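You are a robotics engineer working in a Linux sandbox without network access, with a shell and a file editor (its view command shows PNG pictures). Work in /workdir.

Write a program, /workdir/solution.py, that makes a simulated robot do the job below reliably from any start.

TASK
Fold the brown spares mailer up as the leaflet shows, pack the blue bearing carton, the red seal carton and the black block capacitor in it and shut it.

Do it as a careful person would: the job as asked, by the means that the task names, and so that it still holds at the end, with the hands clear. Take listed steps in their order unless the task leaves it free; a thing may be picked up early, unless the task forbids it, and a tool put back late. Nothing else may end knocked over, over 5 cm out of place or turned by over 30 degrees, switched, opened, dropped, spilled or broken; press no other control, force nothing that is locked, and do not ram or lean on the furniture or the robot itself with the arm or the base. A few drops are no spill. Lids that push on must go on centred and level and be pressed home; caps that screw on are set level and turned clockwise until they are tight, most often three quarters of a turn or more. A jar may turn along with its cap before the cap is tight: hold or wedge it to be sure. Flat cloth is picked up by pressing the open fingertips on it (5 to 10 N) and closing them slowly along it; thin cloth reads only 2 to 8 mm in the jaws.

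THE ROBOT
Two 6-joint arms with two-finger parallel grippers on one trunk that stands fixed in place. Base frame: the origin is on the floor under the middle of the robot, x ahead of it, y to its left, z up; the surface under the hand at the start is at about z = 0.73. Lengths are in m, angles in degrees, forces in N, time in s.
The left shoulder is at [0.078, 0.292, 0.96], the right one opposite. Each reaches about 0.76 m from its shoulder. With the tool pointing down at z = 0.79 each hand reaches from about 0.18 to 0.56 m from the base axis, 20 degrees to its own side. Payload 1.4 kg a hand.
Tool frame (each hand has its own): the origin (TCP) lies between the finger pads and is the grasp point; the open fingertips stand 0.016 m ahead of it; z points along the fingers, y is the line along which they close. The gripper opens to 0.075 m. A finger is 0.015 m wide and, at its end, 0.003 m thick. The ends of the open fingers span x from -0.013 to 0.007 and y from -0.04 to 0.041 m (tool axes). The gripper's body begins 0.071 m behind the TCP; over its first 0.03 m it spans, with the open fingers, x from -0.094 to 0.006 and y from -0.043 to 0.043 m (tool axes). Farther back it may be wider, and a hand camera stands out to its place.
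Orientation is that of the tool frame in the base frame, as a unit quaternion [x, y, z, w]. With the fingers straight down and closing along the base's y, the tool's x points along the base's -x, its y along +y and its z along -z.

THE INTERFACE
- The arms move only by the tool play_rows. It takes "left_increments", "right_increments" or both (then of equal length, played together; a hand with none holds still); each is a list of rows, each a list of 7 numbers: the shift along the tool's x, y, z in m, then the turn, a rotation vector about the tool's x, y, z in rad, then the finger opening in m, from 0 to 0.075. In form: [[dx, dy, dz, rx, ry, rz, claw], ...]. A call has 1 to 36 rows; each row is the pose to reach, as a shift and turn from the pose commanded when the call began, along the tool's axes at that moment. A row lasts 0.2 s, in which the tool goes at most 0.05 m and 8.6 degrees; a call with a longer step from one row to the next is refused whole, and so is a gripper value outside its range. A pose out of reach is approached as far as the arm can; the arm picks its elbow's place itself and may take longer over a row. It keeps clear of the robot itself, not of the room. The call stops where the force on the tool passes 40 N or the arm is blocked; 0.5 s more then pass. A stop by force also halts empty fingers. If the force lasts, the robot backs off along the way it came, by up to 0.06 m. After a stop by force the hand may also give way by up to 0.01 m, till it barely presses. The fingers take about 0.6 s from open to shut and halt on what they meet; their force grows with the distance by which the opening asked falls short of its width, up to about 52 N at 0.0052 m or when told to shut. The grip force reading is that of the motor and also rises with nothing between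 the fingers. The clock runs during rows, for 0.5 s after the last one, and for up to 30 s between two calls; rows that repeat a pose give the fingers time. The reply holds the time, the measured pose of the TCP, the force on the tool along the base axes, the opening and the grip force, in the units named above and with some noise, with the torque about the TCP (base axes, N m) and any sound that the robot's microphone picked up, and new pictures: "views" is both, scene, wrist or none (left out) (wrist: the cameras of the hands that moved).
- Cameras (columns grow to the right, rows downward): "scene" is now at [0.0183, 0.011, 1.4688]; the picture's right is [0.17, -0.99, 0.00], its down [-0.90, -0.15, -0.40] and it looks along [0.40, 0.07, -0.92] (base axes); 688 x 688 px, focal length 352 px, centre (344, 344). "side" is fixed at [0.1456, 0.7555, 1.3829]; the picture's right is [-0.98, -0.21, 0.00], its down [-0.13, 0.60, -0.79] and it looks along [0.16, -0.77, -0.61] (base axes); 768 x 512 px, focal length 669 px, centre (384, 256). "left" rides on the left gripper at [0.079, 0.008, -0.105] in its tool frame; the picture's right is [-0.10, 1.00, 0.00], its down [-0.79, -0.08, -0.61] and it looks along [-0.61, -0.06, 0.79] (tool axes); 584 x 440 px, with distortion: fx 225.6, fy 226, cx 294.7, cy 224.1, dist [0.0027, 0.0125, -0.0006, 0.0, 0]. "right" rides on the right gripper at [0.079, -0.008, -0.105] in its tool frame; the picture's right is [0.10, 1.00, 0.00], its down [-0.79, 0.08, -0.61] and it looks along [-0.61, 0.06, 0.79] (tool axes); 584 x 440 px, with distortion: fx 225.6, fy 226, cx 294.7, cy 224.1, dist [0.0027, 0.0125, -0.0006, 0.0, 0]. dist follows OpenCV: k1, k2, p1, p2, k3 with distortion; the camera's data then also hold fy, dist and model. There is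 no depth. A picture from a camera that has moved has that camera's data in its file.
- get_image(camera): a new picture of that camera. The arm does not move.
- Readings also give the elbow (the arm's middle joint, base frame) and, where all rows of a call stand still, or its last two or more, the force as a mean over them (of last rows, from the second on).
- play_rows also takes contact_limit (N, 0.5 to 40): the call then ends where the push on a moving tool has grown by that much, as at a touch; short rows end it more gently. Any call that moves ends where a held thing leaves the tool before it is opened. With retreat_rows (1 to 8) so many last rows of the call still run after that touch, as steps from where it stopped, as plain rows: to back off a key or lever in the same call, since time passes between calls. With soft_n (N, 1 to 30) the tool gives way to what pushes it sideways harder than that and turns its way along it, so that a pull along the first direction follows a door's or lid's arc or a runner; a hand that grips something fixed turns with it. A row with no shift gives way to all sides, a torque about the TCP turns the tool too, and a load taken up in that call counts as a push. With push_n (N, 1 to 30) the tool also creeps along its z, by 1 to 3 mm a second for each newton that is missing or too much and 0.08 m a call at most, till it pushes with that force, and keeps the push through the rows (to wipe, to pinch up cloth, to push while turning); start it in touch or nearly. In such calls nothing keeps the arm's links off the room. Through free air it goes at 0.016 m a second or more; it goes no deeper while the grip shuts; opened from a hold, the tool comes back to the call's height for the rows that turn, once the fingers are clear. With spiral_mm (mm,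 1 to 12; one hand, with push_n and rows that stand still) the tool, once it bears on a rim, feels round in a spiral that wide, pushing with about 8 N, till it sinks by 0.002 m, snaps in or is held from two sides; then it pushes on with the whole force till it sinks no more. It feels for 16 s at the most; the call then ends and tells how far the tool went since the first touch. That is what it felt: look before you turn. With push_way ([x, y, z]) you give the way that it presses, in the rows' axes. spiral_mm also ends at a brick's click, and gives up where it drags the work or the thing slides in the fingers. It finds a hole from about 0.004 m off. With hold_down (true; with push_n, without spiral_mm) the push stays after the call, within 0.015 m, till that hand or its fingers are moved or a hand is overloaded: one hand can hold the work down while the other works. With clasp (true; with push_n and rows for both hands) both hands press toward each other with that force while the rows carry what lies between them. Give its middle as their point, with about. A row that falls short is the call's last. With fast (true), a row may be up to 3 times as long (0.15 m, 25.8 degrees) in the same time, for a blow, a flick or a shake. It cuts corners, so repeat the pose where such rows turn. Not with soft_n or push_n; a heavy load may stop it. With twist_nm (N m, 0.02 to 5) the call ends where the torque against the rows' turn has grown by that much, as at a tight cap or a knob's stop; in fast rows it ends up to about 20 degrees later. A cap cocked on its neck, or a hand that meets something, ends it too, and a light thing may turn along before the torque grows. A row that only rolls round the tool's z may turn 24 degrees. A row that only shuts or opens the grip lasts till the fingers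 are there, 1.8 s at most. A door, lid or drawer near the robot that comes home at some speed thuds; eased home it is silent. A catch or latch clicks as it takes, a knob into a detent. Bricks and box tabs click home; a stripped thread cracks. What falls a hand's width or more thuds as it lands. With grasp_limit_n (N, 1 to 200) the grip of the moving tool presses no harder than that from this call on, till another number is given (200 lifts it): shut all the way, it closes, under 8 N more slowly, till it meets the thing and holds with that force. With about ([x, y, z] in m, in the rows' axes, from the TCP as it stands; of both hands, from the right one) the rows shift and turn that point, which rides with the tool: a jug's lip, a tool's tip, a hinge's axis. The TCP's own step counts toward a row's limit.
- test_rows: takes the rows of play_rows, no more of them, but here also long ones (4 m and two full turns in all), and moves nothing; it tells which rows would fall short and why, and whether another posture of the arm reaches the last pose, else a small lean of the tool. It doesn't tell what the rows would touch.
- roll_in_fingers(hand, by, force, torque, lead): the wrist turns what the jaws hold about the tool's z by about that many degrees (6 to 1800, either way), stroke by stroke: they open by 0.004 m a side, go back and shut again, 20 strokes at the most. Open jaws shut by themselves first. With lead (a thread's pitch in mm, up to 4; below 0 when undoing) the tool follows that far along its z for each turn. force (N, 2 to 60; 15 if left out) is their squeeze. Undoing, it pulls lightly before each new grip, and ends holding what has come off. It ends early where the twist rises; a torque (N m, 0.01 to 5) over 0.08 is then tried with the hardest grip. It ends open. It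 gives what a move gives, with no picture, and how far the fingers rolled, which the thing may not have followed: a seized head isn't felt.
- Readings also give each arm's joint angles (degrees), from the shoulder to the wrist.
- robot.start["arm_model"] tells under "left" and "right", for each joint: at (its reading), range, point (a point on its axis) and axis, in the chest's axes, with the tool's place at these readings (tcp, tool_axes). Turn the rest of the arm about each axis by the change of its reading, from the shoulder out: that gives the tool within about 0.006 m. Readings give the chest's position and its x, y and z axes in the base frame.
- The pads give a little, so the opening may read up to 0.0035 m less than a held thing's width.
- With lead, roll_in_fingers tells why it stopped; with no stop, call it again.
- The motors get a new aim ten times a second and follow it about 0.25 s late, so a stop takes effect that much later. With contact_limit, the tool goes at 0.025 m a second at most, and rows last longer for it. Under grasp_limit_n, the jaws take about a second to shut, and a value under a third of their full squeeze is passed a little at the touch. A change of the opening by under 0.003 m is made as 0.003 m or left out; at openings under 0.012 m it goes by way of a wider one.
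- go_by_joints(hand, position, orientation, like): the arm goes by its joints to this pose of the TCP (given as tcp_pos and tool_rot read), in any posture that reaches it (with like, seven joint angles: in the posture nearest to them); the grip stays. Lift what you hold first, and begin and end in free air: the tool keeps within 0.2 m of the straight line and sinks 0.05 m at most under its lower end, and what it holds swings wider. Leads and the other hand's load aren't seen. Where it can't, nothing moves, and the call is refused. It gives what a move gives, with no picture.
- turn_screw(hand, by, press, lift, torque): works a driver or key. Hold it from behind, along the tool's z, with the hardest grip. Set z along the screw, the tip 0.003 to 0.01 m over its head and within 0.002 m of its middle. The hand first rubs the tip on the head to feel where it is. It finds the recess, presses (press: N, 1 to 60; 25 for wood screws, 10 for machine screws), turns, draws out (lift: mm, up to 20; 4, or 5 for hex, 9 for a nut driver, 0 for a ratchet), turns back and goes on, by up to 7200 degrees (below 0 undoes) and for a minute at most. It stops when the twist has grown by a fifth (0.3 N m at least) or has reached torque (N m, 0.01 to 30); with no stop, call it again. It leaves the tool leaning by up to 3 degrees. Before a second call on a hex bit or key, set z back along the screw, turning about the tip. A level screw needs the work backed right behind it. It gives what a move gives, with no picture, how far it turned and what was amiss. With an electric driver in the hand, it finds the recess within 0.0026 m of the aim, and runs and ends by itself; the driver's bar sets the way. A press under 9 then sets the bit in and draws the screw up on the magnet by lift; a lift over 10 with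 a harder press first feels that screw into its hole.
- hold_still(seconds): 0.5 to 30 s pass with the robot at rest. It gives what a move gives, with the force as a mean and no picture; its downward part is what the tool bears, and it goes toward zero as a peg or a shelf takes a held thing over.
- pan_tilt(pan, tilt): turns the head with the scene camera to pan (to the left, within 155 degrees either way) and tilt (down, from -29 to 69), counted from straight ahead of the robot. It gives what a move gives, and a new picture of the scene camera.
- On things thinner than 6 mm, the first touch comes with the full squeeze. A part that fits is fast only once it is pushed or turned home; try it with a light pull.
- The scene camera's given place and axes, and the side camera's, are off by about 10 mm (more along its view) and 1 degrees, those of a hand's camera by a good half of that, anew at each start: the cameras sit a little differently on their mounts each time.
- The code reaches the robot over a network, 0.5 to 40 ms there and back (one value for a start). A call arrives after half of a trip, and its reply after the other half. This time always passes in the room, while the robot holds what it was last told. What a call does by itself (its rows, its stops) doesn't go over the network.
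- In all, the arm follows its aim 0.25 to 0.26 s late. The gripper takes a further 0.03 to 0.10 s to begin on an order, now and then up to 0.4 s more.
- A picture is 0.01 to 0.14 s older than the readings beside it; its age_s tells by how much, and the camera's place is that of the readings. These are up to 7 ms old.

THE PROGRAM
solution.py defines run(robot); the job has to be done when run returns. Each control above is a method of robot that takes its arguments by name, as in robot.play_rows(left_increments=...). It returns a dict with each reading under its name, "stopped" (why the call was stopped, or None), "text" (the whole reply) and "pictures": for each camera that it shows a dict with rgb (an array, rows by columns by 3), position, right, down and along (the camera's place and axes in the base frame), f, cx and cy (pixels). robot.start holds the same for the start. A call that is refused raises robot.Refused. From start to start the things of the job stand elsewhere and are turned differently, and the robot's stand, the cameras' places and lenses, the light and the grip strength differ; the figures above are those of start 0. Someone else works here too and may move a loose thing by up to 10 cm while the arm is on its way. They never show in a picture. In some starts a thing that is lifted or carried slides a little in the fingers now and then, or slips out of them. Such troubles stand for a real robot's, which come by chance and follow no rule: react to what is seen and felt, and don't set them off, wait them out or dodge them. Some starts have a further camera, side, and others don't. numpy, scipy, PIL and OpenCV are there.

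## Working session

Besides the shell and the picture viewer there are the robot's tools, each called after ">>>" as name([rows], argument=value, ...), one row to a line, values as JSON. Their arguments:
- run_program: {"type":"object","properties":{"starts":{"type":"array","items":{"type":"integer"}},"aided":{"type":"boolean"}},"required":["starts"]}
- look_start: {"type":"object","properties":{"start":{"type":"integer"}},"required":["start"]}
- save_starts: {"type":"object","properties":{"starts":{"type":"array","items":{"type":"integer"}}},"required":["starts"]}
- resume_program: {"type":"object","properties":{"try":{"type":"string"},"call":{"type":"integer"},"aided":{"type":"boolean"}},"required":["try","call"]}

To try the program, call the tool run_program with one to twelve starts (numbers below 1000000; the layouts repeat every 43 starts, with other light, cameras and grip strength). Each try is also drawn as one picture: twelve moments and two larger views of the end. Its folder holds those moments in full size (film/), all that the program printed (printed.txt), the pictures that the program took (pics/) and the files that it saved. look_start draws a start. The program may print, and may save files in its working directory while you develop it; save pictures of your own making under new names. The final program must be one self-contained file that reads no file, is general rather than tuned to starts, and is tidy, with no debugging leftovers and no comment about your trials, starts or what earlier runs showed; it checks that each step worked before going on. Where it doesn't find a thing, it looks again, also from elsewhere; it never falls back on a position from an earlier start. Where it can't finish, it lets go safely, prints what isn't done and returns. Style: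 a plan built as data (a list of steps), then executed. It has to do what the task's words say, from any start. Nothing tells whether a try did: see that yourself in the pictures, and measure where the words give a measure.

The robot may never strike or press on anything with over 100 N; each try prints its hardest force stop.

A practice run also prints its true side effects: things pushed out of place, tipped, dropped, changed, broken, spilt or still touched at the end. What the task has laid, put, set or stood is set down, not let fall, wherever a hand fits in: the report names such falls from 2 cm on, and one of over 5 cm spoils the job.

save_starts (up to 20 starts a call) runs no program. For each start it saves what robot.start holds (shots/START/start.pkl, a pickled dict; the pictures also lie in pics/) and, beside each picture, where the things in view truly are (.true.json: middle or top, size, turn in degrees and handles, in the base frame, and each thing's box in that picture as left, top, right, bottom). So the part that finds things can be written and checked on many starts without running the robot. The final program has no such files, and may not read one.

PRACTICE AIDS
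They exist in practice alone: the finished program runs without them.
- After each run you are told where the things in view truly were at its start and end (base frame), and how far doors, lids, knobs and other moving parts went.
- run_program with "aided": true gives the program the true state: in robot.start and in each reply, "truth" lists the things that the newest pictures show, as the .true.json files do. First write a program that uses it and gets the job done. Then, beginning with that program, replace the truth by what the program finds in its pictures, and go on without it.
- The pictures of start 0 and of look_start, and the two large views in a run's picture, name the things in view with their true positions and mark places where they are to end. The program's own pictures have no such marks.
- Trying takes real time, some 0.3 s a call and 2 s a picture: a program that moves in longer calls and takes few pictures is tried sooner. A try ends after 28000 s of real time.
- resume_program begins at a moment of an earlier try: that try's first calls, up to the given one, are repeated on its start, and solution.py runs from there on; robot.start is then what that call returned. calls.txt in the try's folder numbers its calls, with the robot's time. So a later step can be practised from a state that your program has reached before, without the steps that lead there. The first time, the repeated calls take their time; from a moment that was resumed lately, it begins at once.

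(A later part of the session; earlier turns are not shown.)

```bash
cd /workdir && cat dev/lib0.py dev/kin.py && sed -n 1,200p dev/st.py
```

```text
import numpy as np, os, sys, time, pickle
from scipy.spatial.transform import Rotation as Rot
np.set_printoptions(precision=4,suppress=True,linewidth=200)
def rx(a): return Rot.from_euler('x',a,degrees=True).as_matrix()
def ry(a): return Rot.from_euler('y',a,degrees=True).as_matrix()
def rz(a): return Rot.from_euler('z',a,degrees=True).as_matrix()
def pose(R=np.eye(3),p=(0,0,0)):
    T=np.eye(4);T[:3,:3]=R;T[:3,3]=p;return T
inv=np.linalg.inv
DOWN=np.diag([-1.,1,-1])
TIP=np.array([0,0,0.016])
def tip_pose(R,p): return pose(R,np.array(p)-R@TIP)
class Bot:
    def __init__(s,robot):
        s.robot=robot; s.r=robot.start; s.log=[]; s.n=0
        s.cmd={h:s.meas(h) for h in('left','right')}
        s.claw={h:min(0.075,s.r[h+'_opening']) for h in s.cmd}
        s.truth={}
        s.note()
    def note(s):
        if 'truth' in s.r: s.truth={t['name'].replace('brown spares mailer','m'):t for t in s.r['truth']}
    def meas(s,h): return pose(Rot.from_quat(s.r[h+'_tool_rot']).as_matrix(),s.r[h+'_tcp_pos'])
    def tip(s,h): return (s.meas(h)@[*TIP,1])[:3]
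    def call(s,name,**kw):
        new=getattr(s.robot,name)(**kw); s.r={**s.r,**new} if name=='get_image' else new; s.n+=1; s.note()
        [print('  >>',k,v) for k,v in s.r.items() if not any(q in k for q in('left_','right_','chest','head','joints allow','truth','text','pictures','stopped','taken','stops so','arm_model')) and k!='t']
        s.log.append((name,{k:v for k,v in kw.items()},{k:v for k,v in s.r.items() if k not in('pictures',)},{h:T.copy() for h,T in s.cmd.items()}))
        s.save(); return s.r
    def move(s,left=None,right=None,v=0.15,w=35,hold=0,**kw):
        paths={h:p for h,p in(('left',left),('right',right)) if p is not None}
        paths={h:([p] if not isinstance(p,list) else p) for h,p in paths.items()}
        paths={h:[(q if isinstance(q,tuple) else (q,None)) for q in p] for h,p in paths.items()}
        N=max(len(p) for p in paths.values()); seq={h:[] for h in paths}
        cur={h:(s.cmd[h],s.claw[h]) for h in paths}
        for i in range(N):
            n=1;seg={}
            for h,p in paths.items():
                T,c=p[min(i,len(p)-1)]; A,c0=cur[h]
                if T is None:T=A
                if c is None:c=c0
                d=T[:3,3]-A[:3,3]; rv=Rot.from_matrix(A[:3,:3].T@T[:3,:3]).as_rotvec()
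                n=max(n,int(np.ceil(np.linalg.norm(d)/(v*.2)-1e-6)),int(np.ceil(np.degrees(np.linalg.norm(rv))/(w*.2)-1e-6)))
                seg[h]=(A,d,rv,c0,c); cur[h]=(T,c)
            for h,(A,d,rv,c0,c) in seg.items():
                for k in range(1,n+1): seq[h].append((pose(A[:3,:3]@Rot.from_rotvec(rv*k/n).as_matrix(),A[:3,3]+d*k/n),c0+(c-c0)*k/n))
        for h in seq: seq[h]+= [seq[h][-1]]*hold
        L=len(next(iter(seq.values()))); views=kw.pop('views',None)
        for a in range(0,L,36):
            args=dict(kw)
            for h in seq:
                I=inv(s.cmd[h]); rows=[]
                for T,c in seq[h][a:a+36]:
                    D=I@T; rows.append([*map(float,D[:3,3]),*map(float,Rot.from_matrix(D[:3,:3]).as_rotvec()),float(np.clip(c,0,.075))])
                args[h+'_increments']=rows; s.cmd[h],s.claw[h]=seq[h][a:a+36][-1]
            if views and a+36>=L: args['views']=views
            s.call('play_rows',**args)
            far=[(k,v) for k,v in s.r.items() if 'out of reach' in k]
            if s.r['stopped'] or far:
                print('STOP',s.r['stopped'],far)
                for h in seq: s.cmd[h]=s.meas(h)
                if getattr(s,'strict',False): raise SystemExit('stopped')
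                break
        return s.r
    def show(s,h,tag=''):
        M=s.meas(h);C=s.cmd[h]
        print(f"{s.n} t{s.r['t']} {tag} {h[0]} tip",(s.tip(h)*1000).round(1),'err',((M[:3,3]-C[:3,3])*1000).round(1),np.degrees(Rot.from_matrix(M[:3,:3]@C[:3,:3].T).as_rotvec()).round(1),'F',s.r[h+'_force'],'op',s.r[h+'_opening'])
    def angles(s):
        print('   ',{n[2:]:t['now'] for n,t in s.truth.items() if 'now' in t and abs(t['now'])>.4}, (s.truth['m']['centre'],s.truth['m']['yaw'],s.truth['m']['tilt']) if 'm' in s.truth else '')
    def box(s):
        m=s.truth['m']; return pose(rz(m['yaw']),[*m['centre'][:2],0.73])
    def save(s): pickle.dump((s.log,s.cmd,s.claw),open('log.pkl','wb'))
def unit(v): v=np.array(v,float); return v/np.linalg.norm(v)
def frame(z,x):
    z=unit(z); x=np.array(x,float); x=unit(x-z*(x@z)); return np.column_stack([x,np.cross(z,x),z])
def sind(a): return np.sin(np.radians(a))
def cosd(a): return np.cos(np.radians(a))
def tp(B,p,z,x): return B@tip_pose(frame(z,x),np.array(p)/1e3)
def resumed(robot,run,n):
    b=Bot(robot); log=pickle.load(open(f'/workdir/runs/{run}/log.pkl','rb'))[0][:n]; b.cmd=log[-1][3]; b.log=log; b.n=n
    for name,kw,r,c in log:
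        for h in b.claw:
            if h+'_increments' in kw: b.claw[h]=kw[h+'_increments'][-1][6]
        if 'truth' in r: b.truth={t['name'].replace('brown spares mailer','m'):t for t in r['truth']}
    return b
SIGN={'left':1,'right':-1}
LO=np.array([-148,-88,2,-88,2,-118.]);HI=np.array([173,118,175,88,178,118.])
def ik(h,T):
    s=SIGN[h]; x,z=T[:3,0],T[:3,2]
    W=T[:3,3]-0.1663*z-0.0442*x
    d=W-np.array([0.06,0.3*s,0.96]); a=np.arctan2(d[1],d[0])
    e=np.array([np.cos(a),np.sin(a),0]); n=np.array([-np.sin(a),np.cos(a),0])
    u=np.array([z@e,z[2]]); u/=np.linalg.norm(u)+1e-12
    r,k=np.hypot(d[0],d[1])-0.02-0.0739*u[0],d[2]-0.0739*u[1]
    L=np.hypot(r,k); A,B=0.264,0.2523
    c=(L*L-A*A-B*B)/(2*A*B); el=np.arccos(np.clip(c,-1,1))
    q2=np.arctan2(r,k)-np.arctan2(B*np.sin(el),A+B*np.cos(el))
    q3=np.degrees(el)+13.76
    q4=(np.degrees(np.arctan2(u[0],u[1]))%360)-np.degrees(q2)-q3
    q5=90+s*np.degrees(np.arcsin(np.clip(z@n,-1,1)))
    a5=np.cross(n,z); a5/=np.linalg.norm(a5)+1e-12
    q6=np.degrees(np.arctan2(np.cross(a5,x)@z,a5@x))
    return np.array([-s*np.degrees(a),np.degrees(q2),q3,q4,q5,-s*q6]),L
def fk(h,q):
    s=SIGN[h]; a=-s*q[0]; up=np.array([0,0,1.])
    e=np.array([cosd(a),sind(a),0]); n=np.cross(up,e)
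    way=lambda t: sind(t)*e+cosd(t)*up
    O=np.array([0.06,0.3*s,0.96]); S=O+0.02*e; E=S+0.264*way(q[1]); J=E+0.2523*way(q[1]+q[2]-13.76)
    u=way(q[1]+q[2]+q[3]); W=J+0.0739*u; a5=np.cross(n,u)
    z=cosd(s*(q[4]-90))*u+sind(s*(q[4]-90))*n
    x=cosd(-s*q[5])*a5+sind(-s*q[5])*np.cross(z,a5)
    T=pose(np.column_stack([x,np.cross(z,x),z]),W+0.1663*z+0.0442*x)
    return T,np.array([O,S,E,J,W,W]),np.array([-s*up,n,n,n,-s*a5,-s*z])
def jac(h,q,p):
    T,P,A=fk(h,q); return np.cross(A,p-P).T,A.T
KJ=np.array([330,360,450,16,14,11.])
def press(h,T,F):
    q=ik(h,T)[0]; Jv=jac(h,q,(T@[*TIP,1])[:3])[0]
    return fk(h,q+np.degrees(Jv.T@F/KJ))[0]
def load(h,T,F,off):
    q=ik(h,T)[0]; Jv=jac(h,q,(T@[*(np.array(off)/1e3),1])[:3])[0]
    return fk(h,q+np.degrees(Jv.T@np.array(F,float)/KJ))[0]
def fp(B,p,z,x,off):
    R=frame(z,x); return B@pose(R,np.array(p)/1e3-R@np.array(off)/1e3)
def at(B,p,R,off=(0,0,16)): return B@pose(R,np.array(p)/1e3-R@np.array(off)/1e3)
def Rh(s,lean=0,az=0,roll=0):
    "s=+1 right side of the box; lean toward azimuth az (0 outward, 90 toward the robot); roll 0 = camera toward the robot, 90 = camera outward"
    d=np.array([s*cosd(az),-sind(az),0]); ax=np.cross([0,0,1.],d)
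    return Rot.from_rotvec(np.radians(lean)*ax).as_matrix()@rz(s*roll)@frame((0,0,-1),(0,-1,0))
HINGES={'f':('front wall',None,(0,-51.6),(-1,0),180),'b':('back wall',None,(0,51.6),(1,0),180),'lid':('lid','b',(0,114.5),(1,0),164),'tuck':('tuck flap','lid',(0,214),(1,0),155)}
for k,sx,n in(('l',-1,'left'),('r',1,'right')):
    for key,nm,par,x,w in(('ef','front ear','f',90,57),('eb','back ear','b',90,57),('w','lid wing','lid',82.2,91),('o','outer wall',None,93.3,103),('t','wall top','o'+k,156.3,98),('i','inner wall','t'+k,163.1,96)):
        HINGES[key+k]=(n+' '+nm,par,(sx*x,0),(0,-sx),w)
def panel(k,A):
    if k is None: return pose(p=(0,0,1.5))
    _,par,p,ax,_=HINGES[k]; R=Rot.from_rotvec(np.radians(A.get(k,0))*np.array([*ax,0.])).as_matrix(); p=np.array([*p,0.])
    return panel(par,A)@pose(R,p-R@p)
def spot(k,A,p): return (panel(k,A)@[*p,1])[:3]
def setof(q): return max(0,.56*(q-14.5))
def effort(k,A,p,rest=0):
    "force at p on panel k that holds it at A[k]"
    T=panel(k,A); _,_,h,ax,w=HINGES[k]; r=abs(np.cross([*ax,0],np.array([p[0]-h[0],p[1]-h[1],0]))[2])
    return T[:3,2]*1.43*w*np.radians(max(0,A[k]-max(rest,setof(A[k]))))/r
HAND_OF={1:'right',-1:'left'}; K={1:'r',-1:'l'}; TIPM=(0,0,16)
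class Job:
    def __init__(s,b): s.b=b; s.A={}; s.look()
    def look(s,tag=None,views='scene'):
        b=s.b
        if views: b.call('get_image',camera=views)
        s.B=b.box(); s.A.update({k:b.truth['m '+v[0]]['now'] for k,v in HINGES.items() if 'm '+v[0] in b.truth})
        if tag: s.say(tag)
    def say(s,tag):
        b=s.b; m=b.truth['m']; print(b.n,tag,' '.join(f'{k}={a:.0f}' for k,a in s.A.items() if abs(a)>2.5 and (k in getattr(s,'only',s.A))),'|',*np.round(m['centre'],3),m['yaw'],m['tilt'],'|',*[f'{h[0]}{s.tip(h).round(0).astype(int)}{np.round(s.B[:3,:3].T@b.r[h+"_force"]).astype(int)}' for h in SIGN],b.robot.hits() if 'Sim' in globals() else '')
        if 'Sim' in globals(): b.robot.snap()
    def tip(s,h,off=TIPM): return (inv(s.B)@s.b.meas(h)@[*np.array(off)/1e3,1])[:3]*1e3
    def T(s,h,p,R,F=None,off=TIPM):
        T=at(s.B,p,R,off); return T if F is None else load(h,T,s.B[:3,:3]@F,off)
    def go(s,h,path,**kw): return s.b.move(**{h:path},**kw)
    def park(s,h): return tip_pose(DOWN,[.27,.27*SIGN[h],.93])
    def hold_pose(s,g,a=89,F=0,up=0,r=32,tilt=0):
        X,L={1:(57,27),-1:(49,36)}[g]; p=np.array((g*(X+(r-32)*.5),-51.6-r*cosd(a),1.5+r*sind(a))); c=np.array((g*93,0,0)); Q=ry(g*tilt)
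        return s.T(HAND_OF[g],c+Q@(p-c)+[0,0,up],Q@rx(90-a)@Rh(g,L,0,90),(0,0,-F))
    def hold(s,g,F=14):
        h=HAND_OF[g]; a=max(s.A['f'],75)
        s.go(h,[(s.hold_pose(g,a,r=110),.04),s.hold_pose(g,a)]); s.go(h,(None,0.),grasp_limit_n=200)
        s.go(h,s.hold_pose(g,89,F))
    def unhold(s,g):
        h=HAND_OF[g]; s.go(h,s.hold_pose(g)); s.go(h,(None,.04)); s.go(h,[s.hold_pose(g,r=130),s.park(h)])
    def swap(s,g):
        s.hold(g,0); s.look('both'); s.unhold(-g); s.go(HAND_OF[g],s.hold_pose(g,F=14)); s.look('swapped')
    def stroke(s,h,k,p,R,angles,A=None,d=6,gain=1,**kw):
        path=[]
        for q in angles:
            Q={**s.A,**(A or {}),k:q}; path.append(s.T(h,spot(k,Q,(*p,-d)),R,gain*effort(k,Q,p,s.A[k])))
        s.go(h,path,**kw)
    def front_ear(s,g,top=150):
        h=HAND_OF[g]; k='ef'+K[g]; R=Rh(g,32,0,60); p=(g*124,-92); A=s.A
        s.go(h,[(s.T(h,spot(k,A,(*p,-30))+[0,0,70],R),0),s.T(h,spot(k,A,(*p,-22)),R)])
        s.stroke(h,k,p,R,np.linspace(10,top,9),v=.08); s.look('ear')
        s.stroke(h,k,p,R,(top-40,top-70),d=18,gain=0); s.go(h,pose(p=(0,0,.08))@s.b.cmd[h]); s.look('ear rest')
    def outer(s,g):
        h=HAND_OF[g]; o=HAND_OF[-g]; R=Rh(g,40,0,0); k=K[g]
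        s.b.move(**{o:s.hold_pose(-g,s.rest_f+8,0,60),h:[(s.T(h,(g*270,0,120),R),0),s.T(h,(g*260,0,14),R)]}); s.look('lifted')
        s.go(h,s.T(h,(g*185,0,14),R)); s.look('under')
        s.b.move(**{o:s.hold_pose(-g,88,14),h:s.T(h,(g*160,0,22),R)},v=.06); s.look('down')
        s.stroke(h,'o'+k,(g*145,0),R,(35,50),v=.08); s.look('50')
        s.stroke(h,'o'+k,(g*145,0),Rh(g,25),(70,92),v=.08); s.look('90')
    def roll(s,g,beta=25,y=-8):
        h=HAND_OF[g]; o=HAND_OF[-g]; k=K[g]; P=lambda x,z,l,w=0,b=0:s.T(h,(g*x,y,z),rx(b)@Rh(g,l),None,(0,w*g,16))
        B=s.B; s.b.move(**{o:s.hold_pose(-g,85,0,10,tilt=12),h:[(P(280,120,52),0),P(260,14,52)]}); s.look('lifted'); s.B=B
        s.go(h,P(197,14,52)); s.look('under'); s.B=B
        s.b.move(**{o:s.hold_pose(-g,89,14),h:P(192,24,52)},v=.06); s.look('down')
        for x,z,l,op,b in((178,55,52,0,0),(155,82,48,.02,.3),(122,97,35,.05,.7),(88,94,22,.075,1),(68,74,10,.075,1),(58,50,0,.075,1),(54,28,0,.075,1),(52,14,0,.075,1)):
            s.go(h,(P(x,z,l,op*500+1.5,b*beta),op),v=.08); s.look(str((x,z)))
        s.go(h,(None,0.),grasp_limit_n=200); print(s.b.r[h+'_opening']); s.look('pinched')
        s.go(h,(None,.04)); s.go(h,[P(90,90,0,0,beta),s.park(h)]); s.look('away')
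    def swing_pose(s,g,th,psi,F=(0,0,0),B=None,r=32,x=49,lean=36):
        p=np.array((g*x,51.6-103.2*cosd(th)+r*cosd(psi),1.5+103.2*sind(th)+r*sind(psi))); B=s.B if B is None else B
        return load(HAND_OF[g],at(B,p,rx(psi-90)@Rh(g,lean,0,90),TIPM),B[:3,:3]@F,TIPM)
    def back(s,g,top=140,psi=70):
        h=HAND_OF[g]; o=HAND_OF[-g]; R=rx(-10)@Rh(-g,25,0,90); B=s.B; pin=lambda z,F=None:s.T(o,(-g*55,103,z),R,F,(0,-39*g*-1,16))
        R=Rh(-g,25,0,90); pin=lambda z,F=None:s.T(o,(-g*55,143,z),R,F)
        s.go(o,[(pin(100),.075),pin(10)]); s.go(o,pin(1,(0,0,-22)),v=.02); s.look('pin')
        def Q(th,k=1,c=None):
            M=.0045*(.38*th+9) if th>15 else .0045*th; t=(M+.1)/.103; c=c or np.interp(th,(0,50,95,100,150),(0,3,3,14,10))
            return s.swing_pose(g,th,90+(psi-90)*max(0,th-90)/(top-90),k*np.array([0,t*sind(th)+c*cosd(th),t*cosd(th)-c*sind(th)]),B)
        s.go(h,[Q(q,c=2) for q in range(10,101,10)],v=.08); s.look('swing 100'); s.go(h,Q(100)); s.look('press')
        s.go(o,[at(B,(-g*75,165,40),R,TIPM),at(B,(-g*190,170,120),R,TIPM),s.park(o)]); s.look('unpinned')
        for e in (115,135,top): s.go(h,[Q(e-10),Q(e)],v=.06); s.look(f'swing {e}')
        s.go(h,[Q(q,0) for q in range(top-20,19,-20)]+[s.swing_pose(g,0,92,(0,0,0),B)],v=.1); s.look('back down'); s.Bs=B
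    def carry(s,g,x,y=0,yaw=-90,F=0):
        h=HAND_OF[g]; B=pose(rz(yaw),(x,y,.73)); s.B=s.__dict__.pop('Bs',s.B); T=inv(s.B)@s.hold_pose(g,88,0)
        s.go(h,[s.B@T,B@T]); s.B=B; s.go(h,s.hold_pose(g,88,F)); s.look('carried')
    def back_ear(s,g,top=150,ori=(52,25,0),ori2=(45,45,0)):
        h=HAND_OF[g]; k='eb'+K[g]; p=(g*124,88); A=dict(s.A); R=Rh(g,*ori)
        s.go(h,[(s.T(h,spot(k,A,(*p,-25))+[g*70,0,50],R),0),s.T(h,spot(k,A,(*p,-22)),R)]); s.look('behind')
        def Q(q,d=6,gain=1):
            W={**A,k:q,'b':A['b']+gain*np.interp(q,(0,20,60,90,150),(0,4,6,2,-6))}; u=np.clip((q-30)/90,0,1)
            return s.T(h,spot(k,W,(*p,-d)),Rh(g,*(np.array(ori)*(1-u)+u*np.array(ori2))),gain*effort(k,W,p))
        for a,e in((10,70),(90,top)): s.go(h,[Q(q) for q in range(a,e+1,20)],v=.08); s.look('ear')
        s.go(h,[Q(top-35,14,0),Q(top-70,18,0),s.T(h,(g*190,-20,90),Rh(g,*ori2))]); s.look('ear rest')
    def ear_grip(s,g,b,e,phi=38,d=0,F=0,t=28,r=30):
        k='eb'+K[g]; P=panel(k,{'b':b,k:e}); z=P[:3,:3]@[-g*sind(phi),-cosd(phi),0]; x=P[:3,:3]@[g*cosd(phi),-sind(phi),0]
        return s.T(HAND_OF[g],(P@[g*(90+t),51.6+r,0,1])[:3]-d*z,frame(z,x),(0,0,-F))
    def erect(s,g,top=94):
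        h=HAND_OF[g]; b,e=s.A['b'],84
        s.go(h,[(s.ear_grip(g,b,e,d=70),.05),s.ear_grip(g,b,e)]); s.look('at ear'); s.go(h,(None,0.),grasp_limit_n=200); s.look('ear held')
        s.go(h,[s.ear_grip(g,b+(top-b)*u,94,F=6*u) for u in (0,.33,.66,1)],v=.05,hold=1); s.look('erect')
    def unerect(s,g):
        h=HAND_OF[g]; s.go(h,(None,.03)); s.go(h,[s.ear_grip(g,88,80,d=70),s.park(h)]); s.look('ear off')
    def ears_pose(s,g,y,z,x=90,beta=38,F=0,tilt=0,up=0):
        c=np.array((g*93,0,0)); Q=ry(g*tilt)
        return s.T(HAND_OF[g],c+Q@(np.array((g*x,y,z))-c)+[0,0,up],Q@rx(beta)@Rh(g,0),(0,0,-F))
    def roll2(s,g,beta=25,y=-4):
        h=HAND_OF[g]; o=HAND_OF[-g]; P=lambda x,z,l,w=0,b=0:s.T(h,(g*x,y,z),rx(b)@Rh(g,l),None,(0,w*g,16))
        B=s.B; G=s.b.meas(o); c=(B@[-g*.093,0,0,1])[:3]; Q=B[:3,:3]@ry(-g*12)@B[:3,:3].T
        s.b.move(**{o:pose(Q,c-Q@c+[0,0,.012])@G,h:[(P(280,120,52),0),P(260,14,52)]}); s.look('lifted'); s.B=B
        s.go(h,P(197,14,52)); s.look('under'); s.B=B
        s.b.move(**{o:load(o,G,(0,0,-10),TIPM),h:P(192,24,52)},v=.06); s.look('down')
        for x,z,l,op,b in((178,55,52,0,0),(155,82,48,.02,.3),(122,97,35,.05,.7),(88,94,22,.075,1),(68,74,10,.075,1),(58,50,0,.075,1),(54,28,0,.075,1),(52,14,0,.075,1)):
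            s.go(h,(P(x,z,l,op*500+1.5,b*beta),op),v=.08); s.look(str((x,z)) if z<80 and x<100 else None)
        s.go(h,(None,0.),grasp_limit_n=200); print(s.b.r[h+'_opening']); s.look('pinched')
    def outer2(s,g,y=-4,a=82):
        h=HAND_OF[g]; o=HAND_OF[-g]; P=lambda x,z,l:s.T(h,(g*x,y,z),Rh(g,l))
        B=s.B; s.b.move(**{o:s.hold_pose(-g,a,0,10,tilt=12),h:[(P(280,120,52),0),P(260,14,52)]}); s.look('lifted'); s.B=B
        s.go(h,P(197,14,52)); s.b.move(**{o:s.hold_pose(-g,a,14),h:P(192,24,52)},v=.06); s.look('down')
        for p in((178,55,52),(155,82,48),(125,100,45),(92,105,45),(68,102,45)): s.go(h,P(*p),v=.08); s.look(str(p) if p[0]<80 else None)
        s.b.move(**{o:s.hold_pose(-g,89,14),h:[P(150,100,45),P(230,110,45)]}); s.look('outer rest')
    def flap(s,g,x,z,l,w=0,b=0,y=-4): return s.T(HAND_OF[g],(g*x,y,z),rx(b)@Rh(g,l),None,(0,w*g,16))
    def sweep(s,g,pts,beta=25,tag=None): s.go(HAND_OF[g],[(s.flap(g,x,z,l,op*500+1.5,b*beta),op) for x,z,l,op,b in pts],v=.08); s.look(tag)
    def under(s,g):
        h=HAND_OF[g]; o=HAND_OF[-g]; P=lambda x,z,l:s.flap(g,x,z,l)
        B=s.B; G=s.b.meas(o); c=(B@[-g*.093,0,0,1])[:3]; Q=B[:3,:3]@ry(-g*12)@B[:3,:3].T
        s.b.move(**{o:pose(Q,c-Q@c+[0,0,.012])@G,h:[(P(280,120,52),0),P(260,14,52)]}); s.look('lifted'); s.B=B
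        s.go(h,P(197,14,52)); s.b.move(**{o:load(o,G,(0,0,-8),TIPM),h:P(192,24,52)},v=.06); s.look('down')
    def raise_(s,g): s.sweep(g,((178,55,52,0,0),(155,82,48,.02,.3),(122,97,35,.05,.7),(92,95,22,.075,1)),tag='raised')
    def over(s,g):
        h=HAND_OF[g]; s.sweep(g,((68,74,10,.075,1),(58,50,0,.075,1),(54,28,0,.075,1),(52,14,0,.075,1)),tag='over')
        s.go(h,(None,0.),grasp_limit_n=200); print(s.b.r[h+'_opening']); s.look('pinched')
    def both_ears(s,g):
        h=HAND_OF[g]
        s.go(h,[(s.ears_pose(g,-5,65,94),.032),s.ears_pose(g,14,26,94)]); s.look('at')
        s.go(h,(s.ears_pose(g,14,26,92),.014)); s.go(h,(s.ears_pose(g,14,26,90),0),grasp_limit_n=200); s.look('both ears')
    def drag(s,g):
        h=HAND_OF[g]; s.go(h,s.ears_pose(g,14,26,F=10)); s.go(h,(None,0),grasp_limit_n=7); s.look('light')
        for y,z,F in((12,18,5),(9,10,6)): s.go(h,s.ears_pose(g,y,z,F=F),v=.03,hold=1); s.look('drag')
        s.go(h,(None,0.),grasp_limit_n=200); s.go(h,s.ears_pose(g,7,8,F=10)); s.look('hard')
    def back_ear(s,g,ori=(52,25,0),ori2=(45,45,0),low=33):
        h=HAND_OF[g]; k='eb'+K[g]; p=(g*124,90); A=dict(s.A); R=Rh(g,*ori); A[k]=0
        e=spot(k,A,(g*124,95,-18)); e[2]=max(e[2],12)
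        s.go(h,[(s.T(h,e+[g*70,0,50],R),0),s.T(h,e,R)]); s.look('behind')
        def Q(q,d=6,gain=1):
            W={**A,k:q,'b':np.interp(q,(0,20,60,90,140,175),(A['b'],A['b']+4,A['b']+8,A['b']+4,46,low))}; u=np.clip((q-30)/90,0,1)
            return s.T(h,spot(k,W,(*p,-d)),Rh(g,*(np.array(ori)*(1-u)+u*np.array(ori2))),gain*effort(k,W,p))
        for a,e in((10,70),(95,175)): s.go(h,[Q(q) for q in range(a,e+1,20)],v=.08); s.look('ear')
        s.go(h,[Q(140,14,0),Q(100,18,0),Q(75,18,0),s.T(h,(g*190,-20,90),Rh(g,*ori2))]); s.look('ear rest')
    def drag(s,g):
        h=HAND_OF[g]
        s.go(h,[(s.ears_pose(g,-5,65,92),.032),s.ears_pose(g,14,26,92)]); s.look('at')
        s.go(h,(s.ears_pose(g,14,26,91),.014)); s.go(h,(s.ears_pose(g,14,26,90),0),grasp_limit_n=6); s.look('light')
        for y,z,F in((12,18,3),(9,10,6)): s.go(h,s.ears_pose(g,y,z,F=F),v=.03,hold=1); s.look('drag')
        s.go(h,(None,0.),grasp_limit_n=200); s.go(h,s.ears_pose(g,7,8,F=3)); s.look('hard')
    def grip_for(s,h,c,yaw,square):
        best=None
        for t in (0,10,20,30,38,45):
            for k in range(0,360,90 if square else 180):
                for dy in ((0,) if t<20 else (0,-15,15,-30,30,-45,45)):
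                    R=rz(yaw+k+dy)@ry(-t)@DOWN; T=tip_pose(R,[c[0],c[1],.7335+.007*sind(t)+0]); ok=1e9
                    for up in (0,.05):
                        q,L=ik(h,pose(p=(0,0,up))@T); m=np.minimum(q-LO,HI-q); m[2]=99; ok=min(ok,m.min(),(.514-L)*1e3)
                    cost=t+abs(dy)+abs(q[5])*.05
                    if ok>5 and (best is None or cost<best[0]): best=(cost,T,t,dy)
        return best
    def pick(s,h,name):
        it=s.b.truth[name]; _,T,t,dy=s.grip_for(h,it['centre'],it['yaw'],'carton' in name); print('pick',name,t,dy,ik(h,T)[0].round())
        s.go(h,[(pose(p=(0,0,.05))@T,.075)]); s.go(h,T,v=.08); s.go(h,(None,0.),grasp_limit_n=9); print(s.b.r[h+'_opening'],s.b.r[h+'_finger_force']); return T,t
    def pack(s,g,name,x):
        h=HAND_OF[g]; T,t=s.pick(h,name)
        if t:
            c=(T@[*TIP,1])[:3]; o=np.array([.06,-.3*g,c[2]]); D=pose(p=unit(c-o)*(.42-np.linalg.norm(c-o)))@T
            s.go(h,[pose(p=(0,0,.012))@T,pose(p=(0,0,.012))@D,D]); s.go(h,(None,.075)); s.go(h,[pose(p=(0,0,.06))@D,s.park(h)]); s.look(); T,t=s.pick(h,name)
        R=Rh(g,0,0,90); w=s.b.r[h+'_opening']
        s.go(h,[pose(p=(0,0,.1))@T,s.T(h,(g*190,-10,100),R),s.T(h,(x,-10,100),R),s.T(h,(x,0,70),R)]); s.go(h,s.T(h,(x,0,6),R),v=.06); s.look('in')
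        s.go(h,(None,w+.008)); s.go(h,[s.T(h,(x,0,70),R),s.T(h,(x,-15,100),R),s.T(h,(g*190,-20,110),R),s.park(h)]); s.look('out')
        it=s.b.truth.get(name); print(it and ((inv(s.B)@[*it['centre'],1])[:3]*1e3).round(), it and (it['yaw'],it['tilt']))
    def wing_grip(s,g,a,lid=0,d=30,u=62,phi=50,back=0,F=0):
        P=panel('w'+K[g],{'b':90,'lid':lid,'w'+K[g]:a}); z=P[:3,:3]@[-g*sind(phi),-cosd(phi),0]; x=P[:3,:3]@[g*cosd(phi),-sind(phi),0]
        return s.T(HAND_OF[g],(P@[g*(82.2+d),114.5+u,0,1])[:3]-back*z,frame(z,x),(0,0,-F))
    def both(s,f,**kw): return s.b.move(left=f(-1),right=f(1),**kw)
    def twist(s,top=80):
        s.both(lambda g:[(s.wing_grip(g,0,back=90),.04),s.wing_grip(g,0)]); s.look('at wings'); s.both(lambda g:(None,0.),grasp_limit_n=200); s.look('wings held')
        s.both(lambda g:[s.wing_grip(g,a) for a in np.linspace(0,top,5)[1:]],hold=1); s.look('twisted')
        s.both(lambda g:[s.wing_grip(g,top*.58)]); s.both(lambda g:(None,.025)); s.both(lambda g:s.wing_grip(g,top*.58,back=60)); s.look('wings rest')
    def vee(s,g,d,f,op,u=58,phi=60):
        "front finger's pad d outward of the wing's hinge and f before the lid"
        return (s.T(HAND_OF[g],(g*(82.2+d),51.6-f,64.5+u),Rh(g,phi,0,90),None,(0,g*op*500,16)),op)
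    def squeeze(s):
        s.both(lambda g:[s.vee(g,70,10,.05),s.vee(g,36,10,.05)]); s.look('behind wings')
        s.both(lambda g:[s.vee(g,d,f,.05) for d,f in((20,26),(0,32),(-18,28),(-30,22))],v=.06); s.look('pushed')
        s.both(lambda g:s.vee(g,-32,5,.004),v=.03); s.both(lambda g:(None,0.)); print(s.b.r['left_opening'],s.b.r['right_opening']); s.look('squeezed')
        s.both(lambda g:s.vee(g,-30,22,.04),v=.05); s.both(lambda g:[s.vee(g,0,30,.05),s.vee(g,70,30,.05)],v=.1); s.look('wings free')
    def squeeze(s):
        s.both(lambda g:[s.vee(g,70,10,.04),s.vee(g,36,10,.04)]); s.look('behind wings')
        s.both(lambda g:[s.vee(g,d,f,op) for d,f,op in((20,24,.04),(0,26,.03),(-15,20,.024),(-28,13,.017),(-32,8,.012))],v=.05); s.look('pushed')
        s.both(lambda g:(None,0.)); print(s.b.r['left_opening'],s.b.r['right_opening']); s.look('squeezed')
        s.both(lambda g:s.vee(g,-25,20,.035),v=.05); s.both(lambda g:[s.vee(g,0,30,.045),s.vee(g,70,30,.045)],v=.1); s.look('wings free')
    def vee(s,g,d,f,op,lid=0,u=54,phi=72,F=0):
        "front finger's pad d outward of the wing's hinge and f before the lid"
        P=panel('lid',{'b':90,'lid':lid})
```

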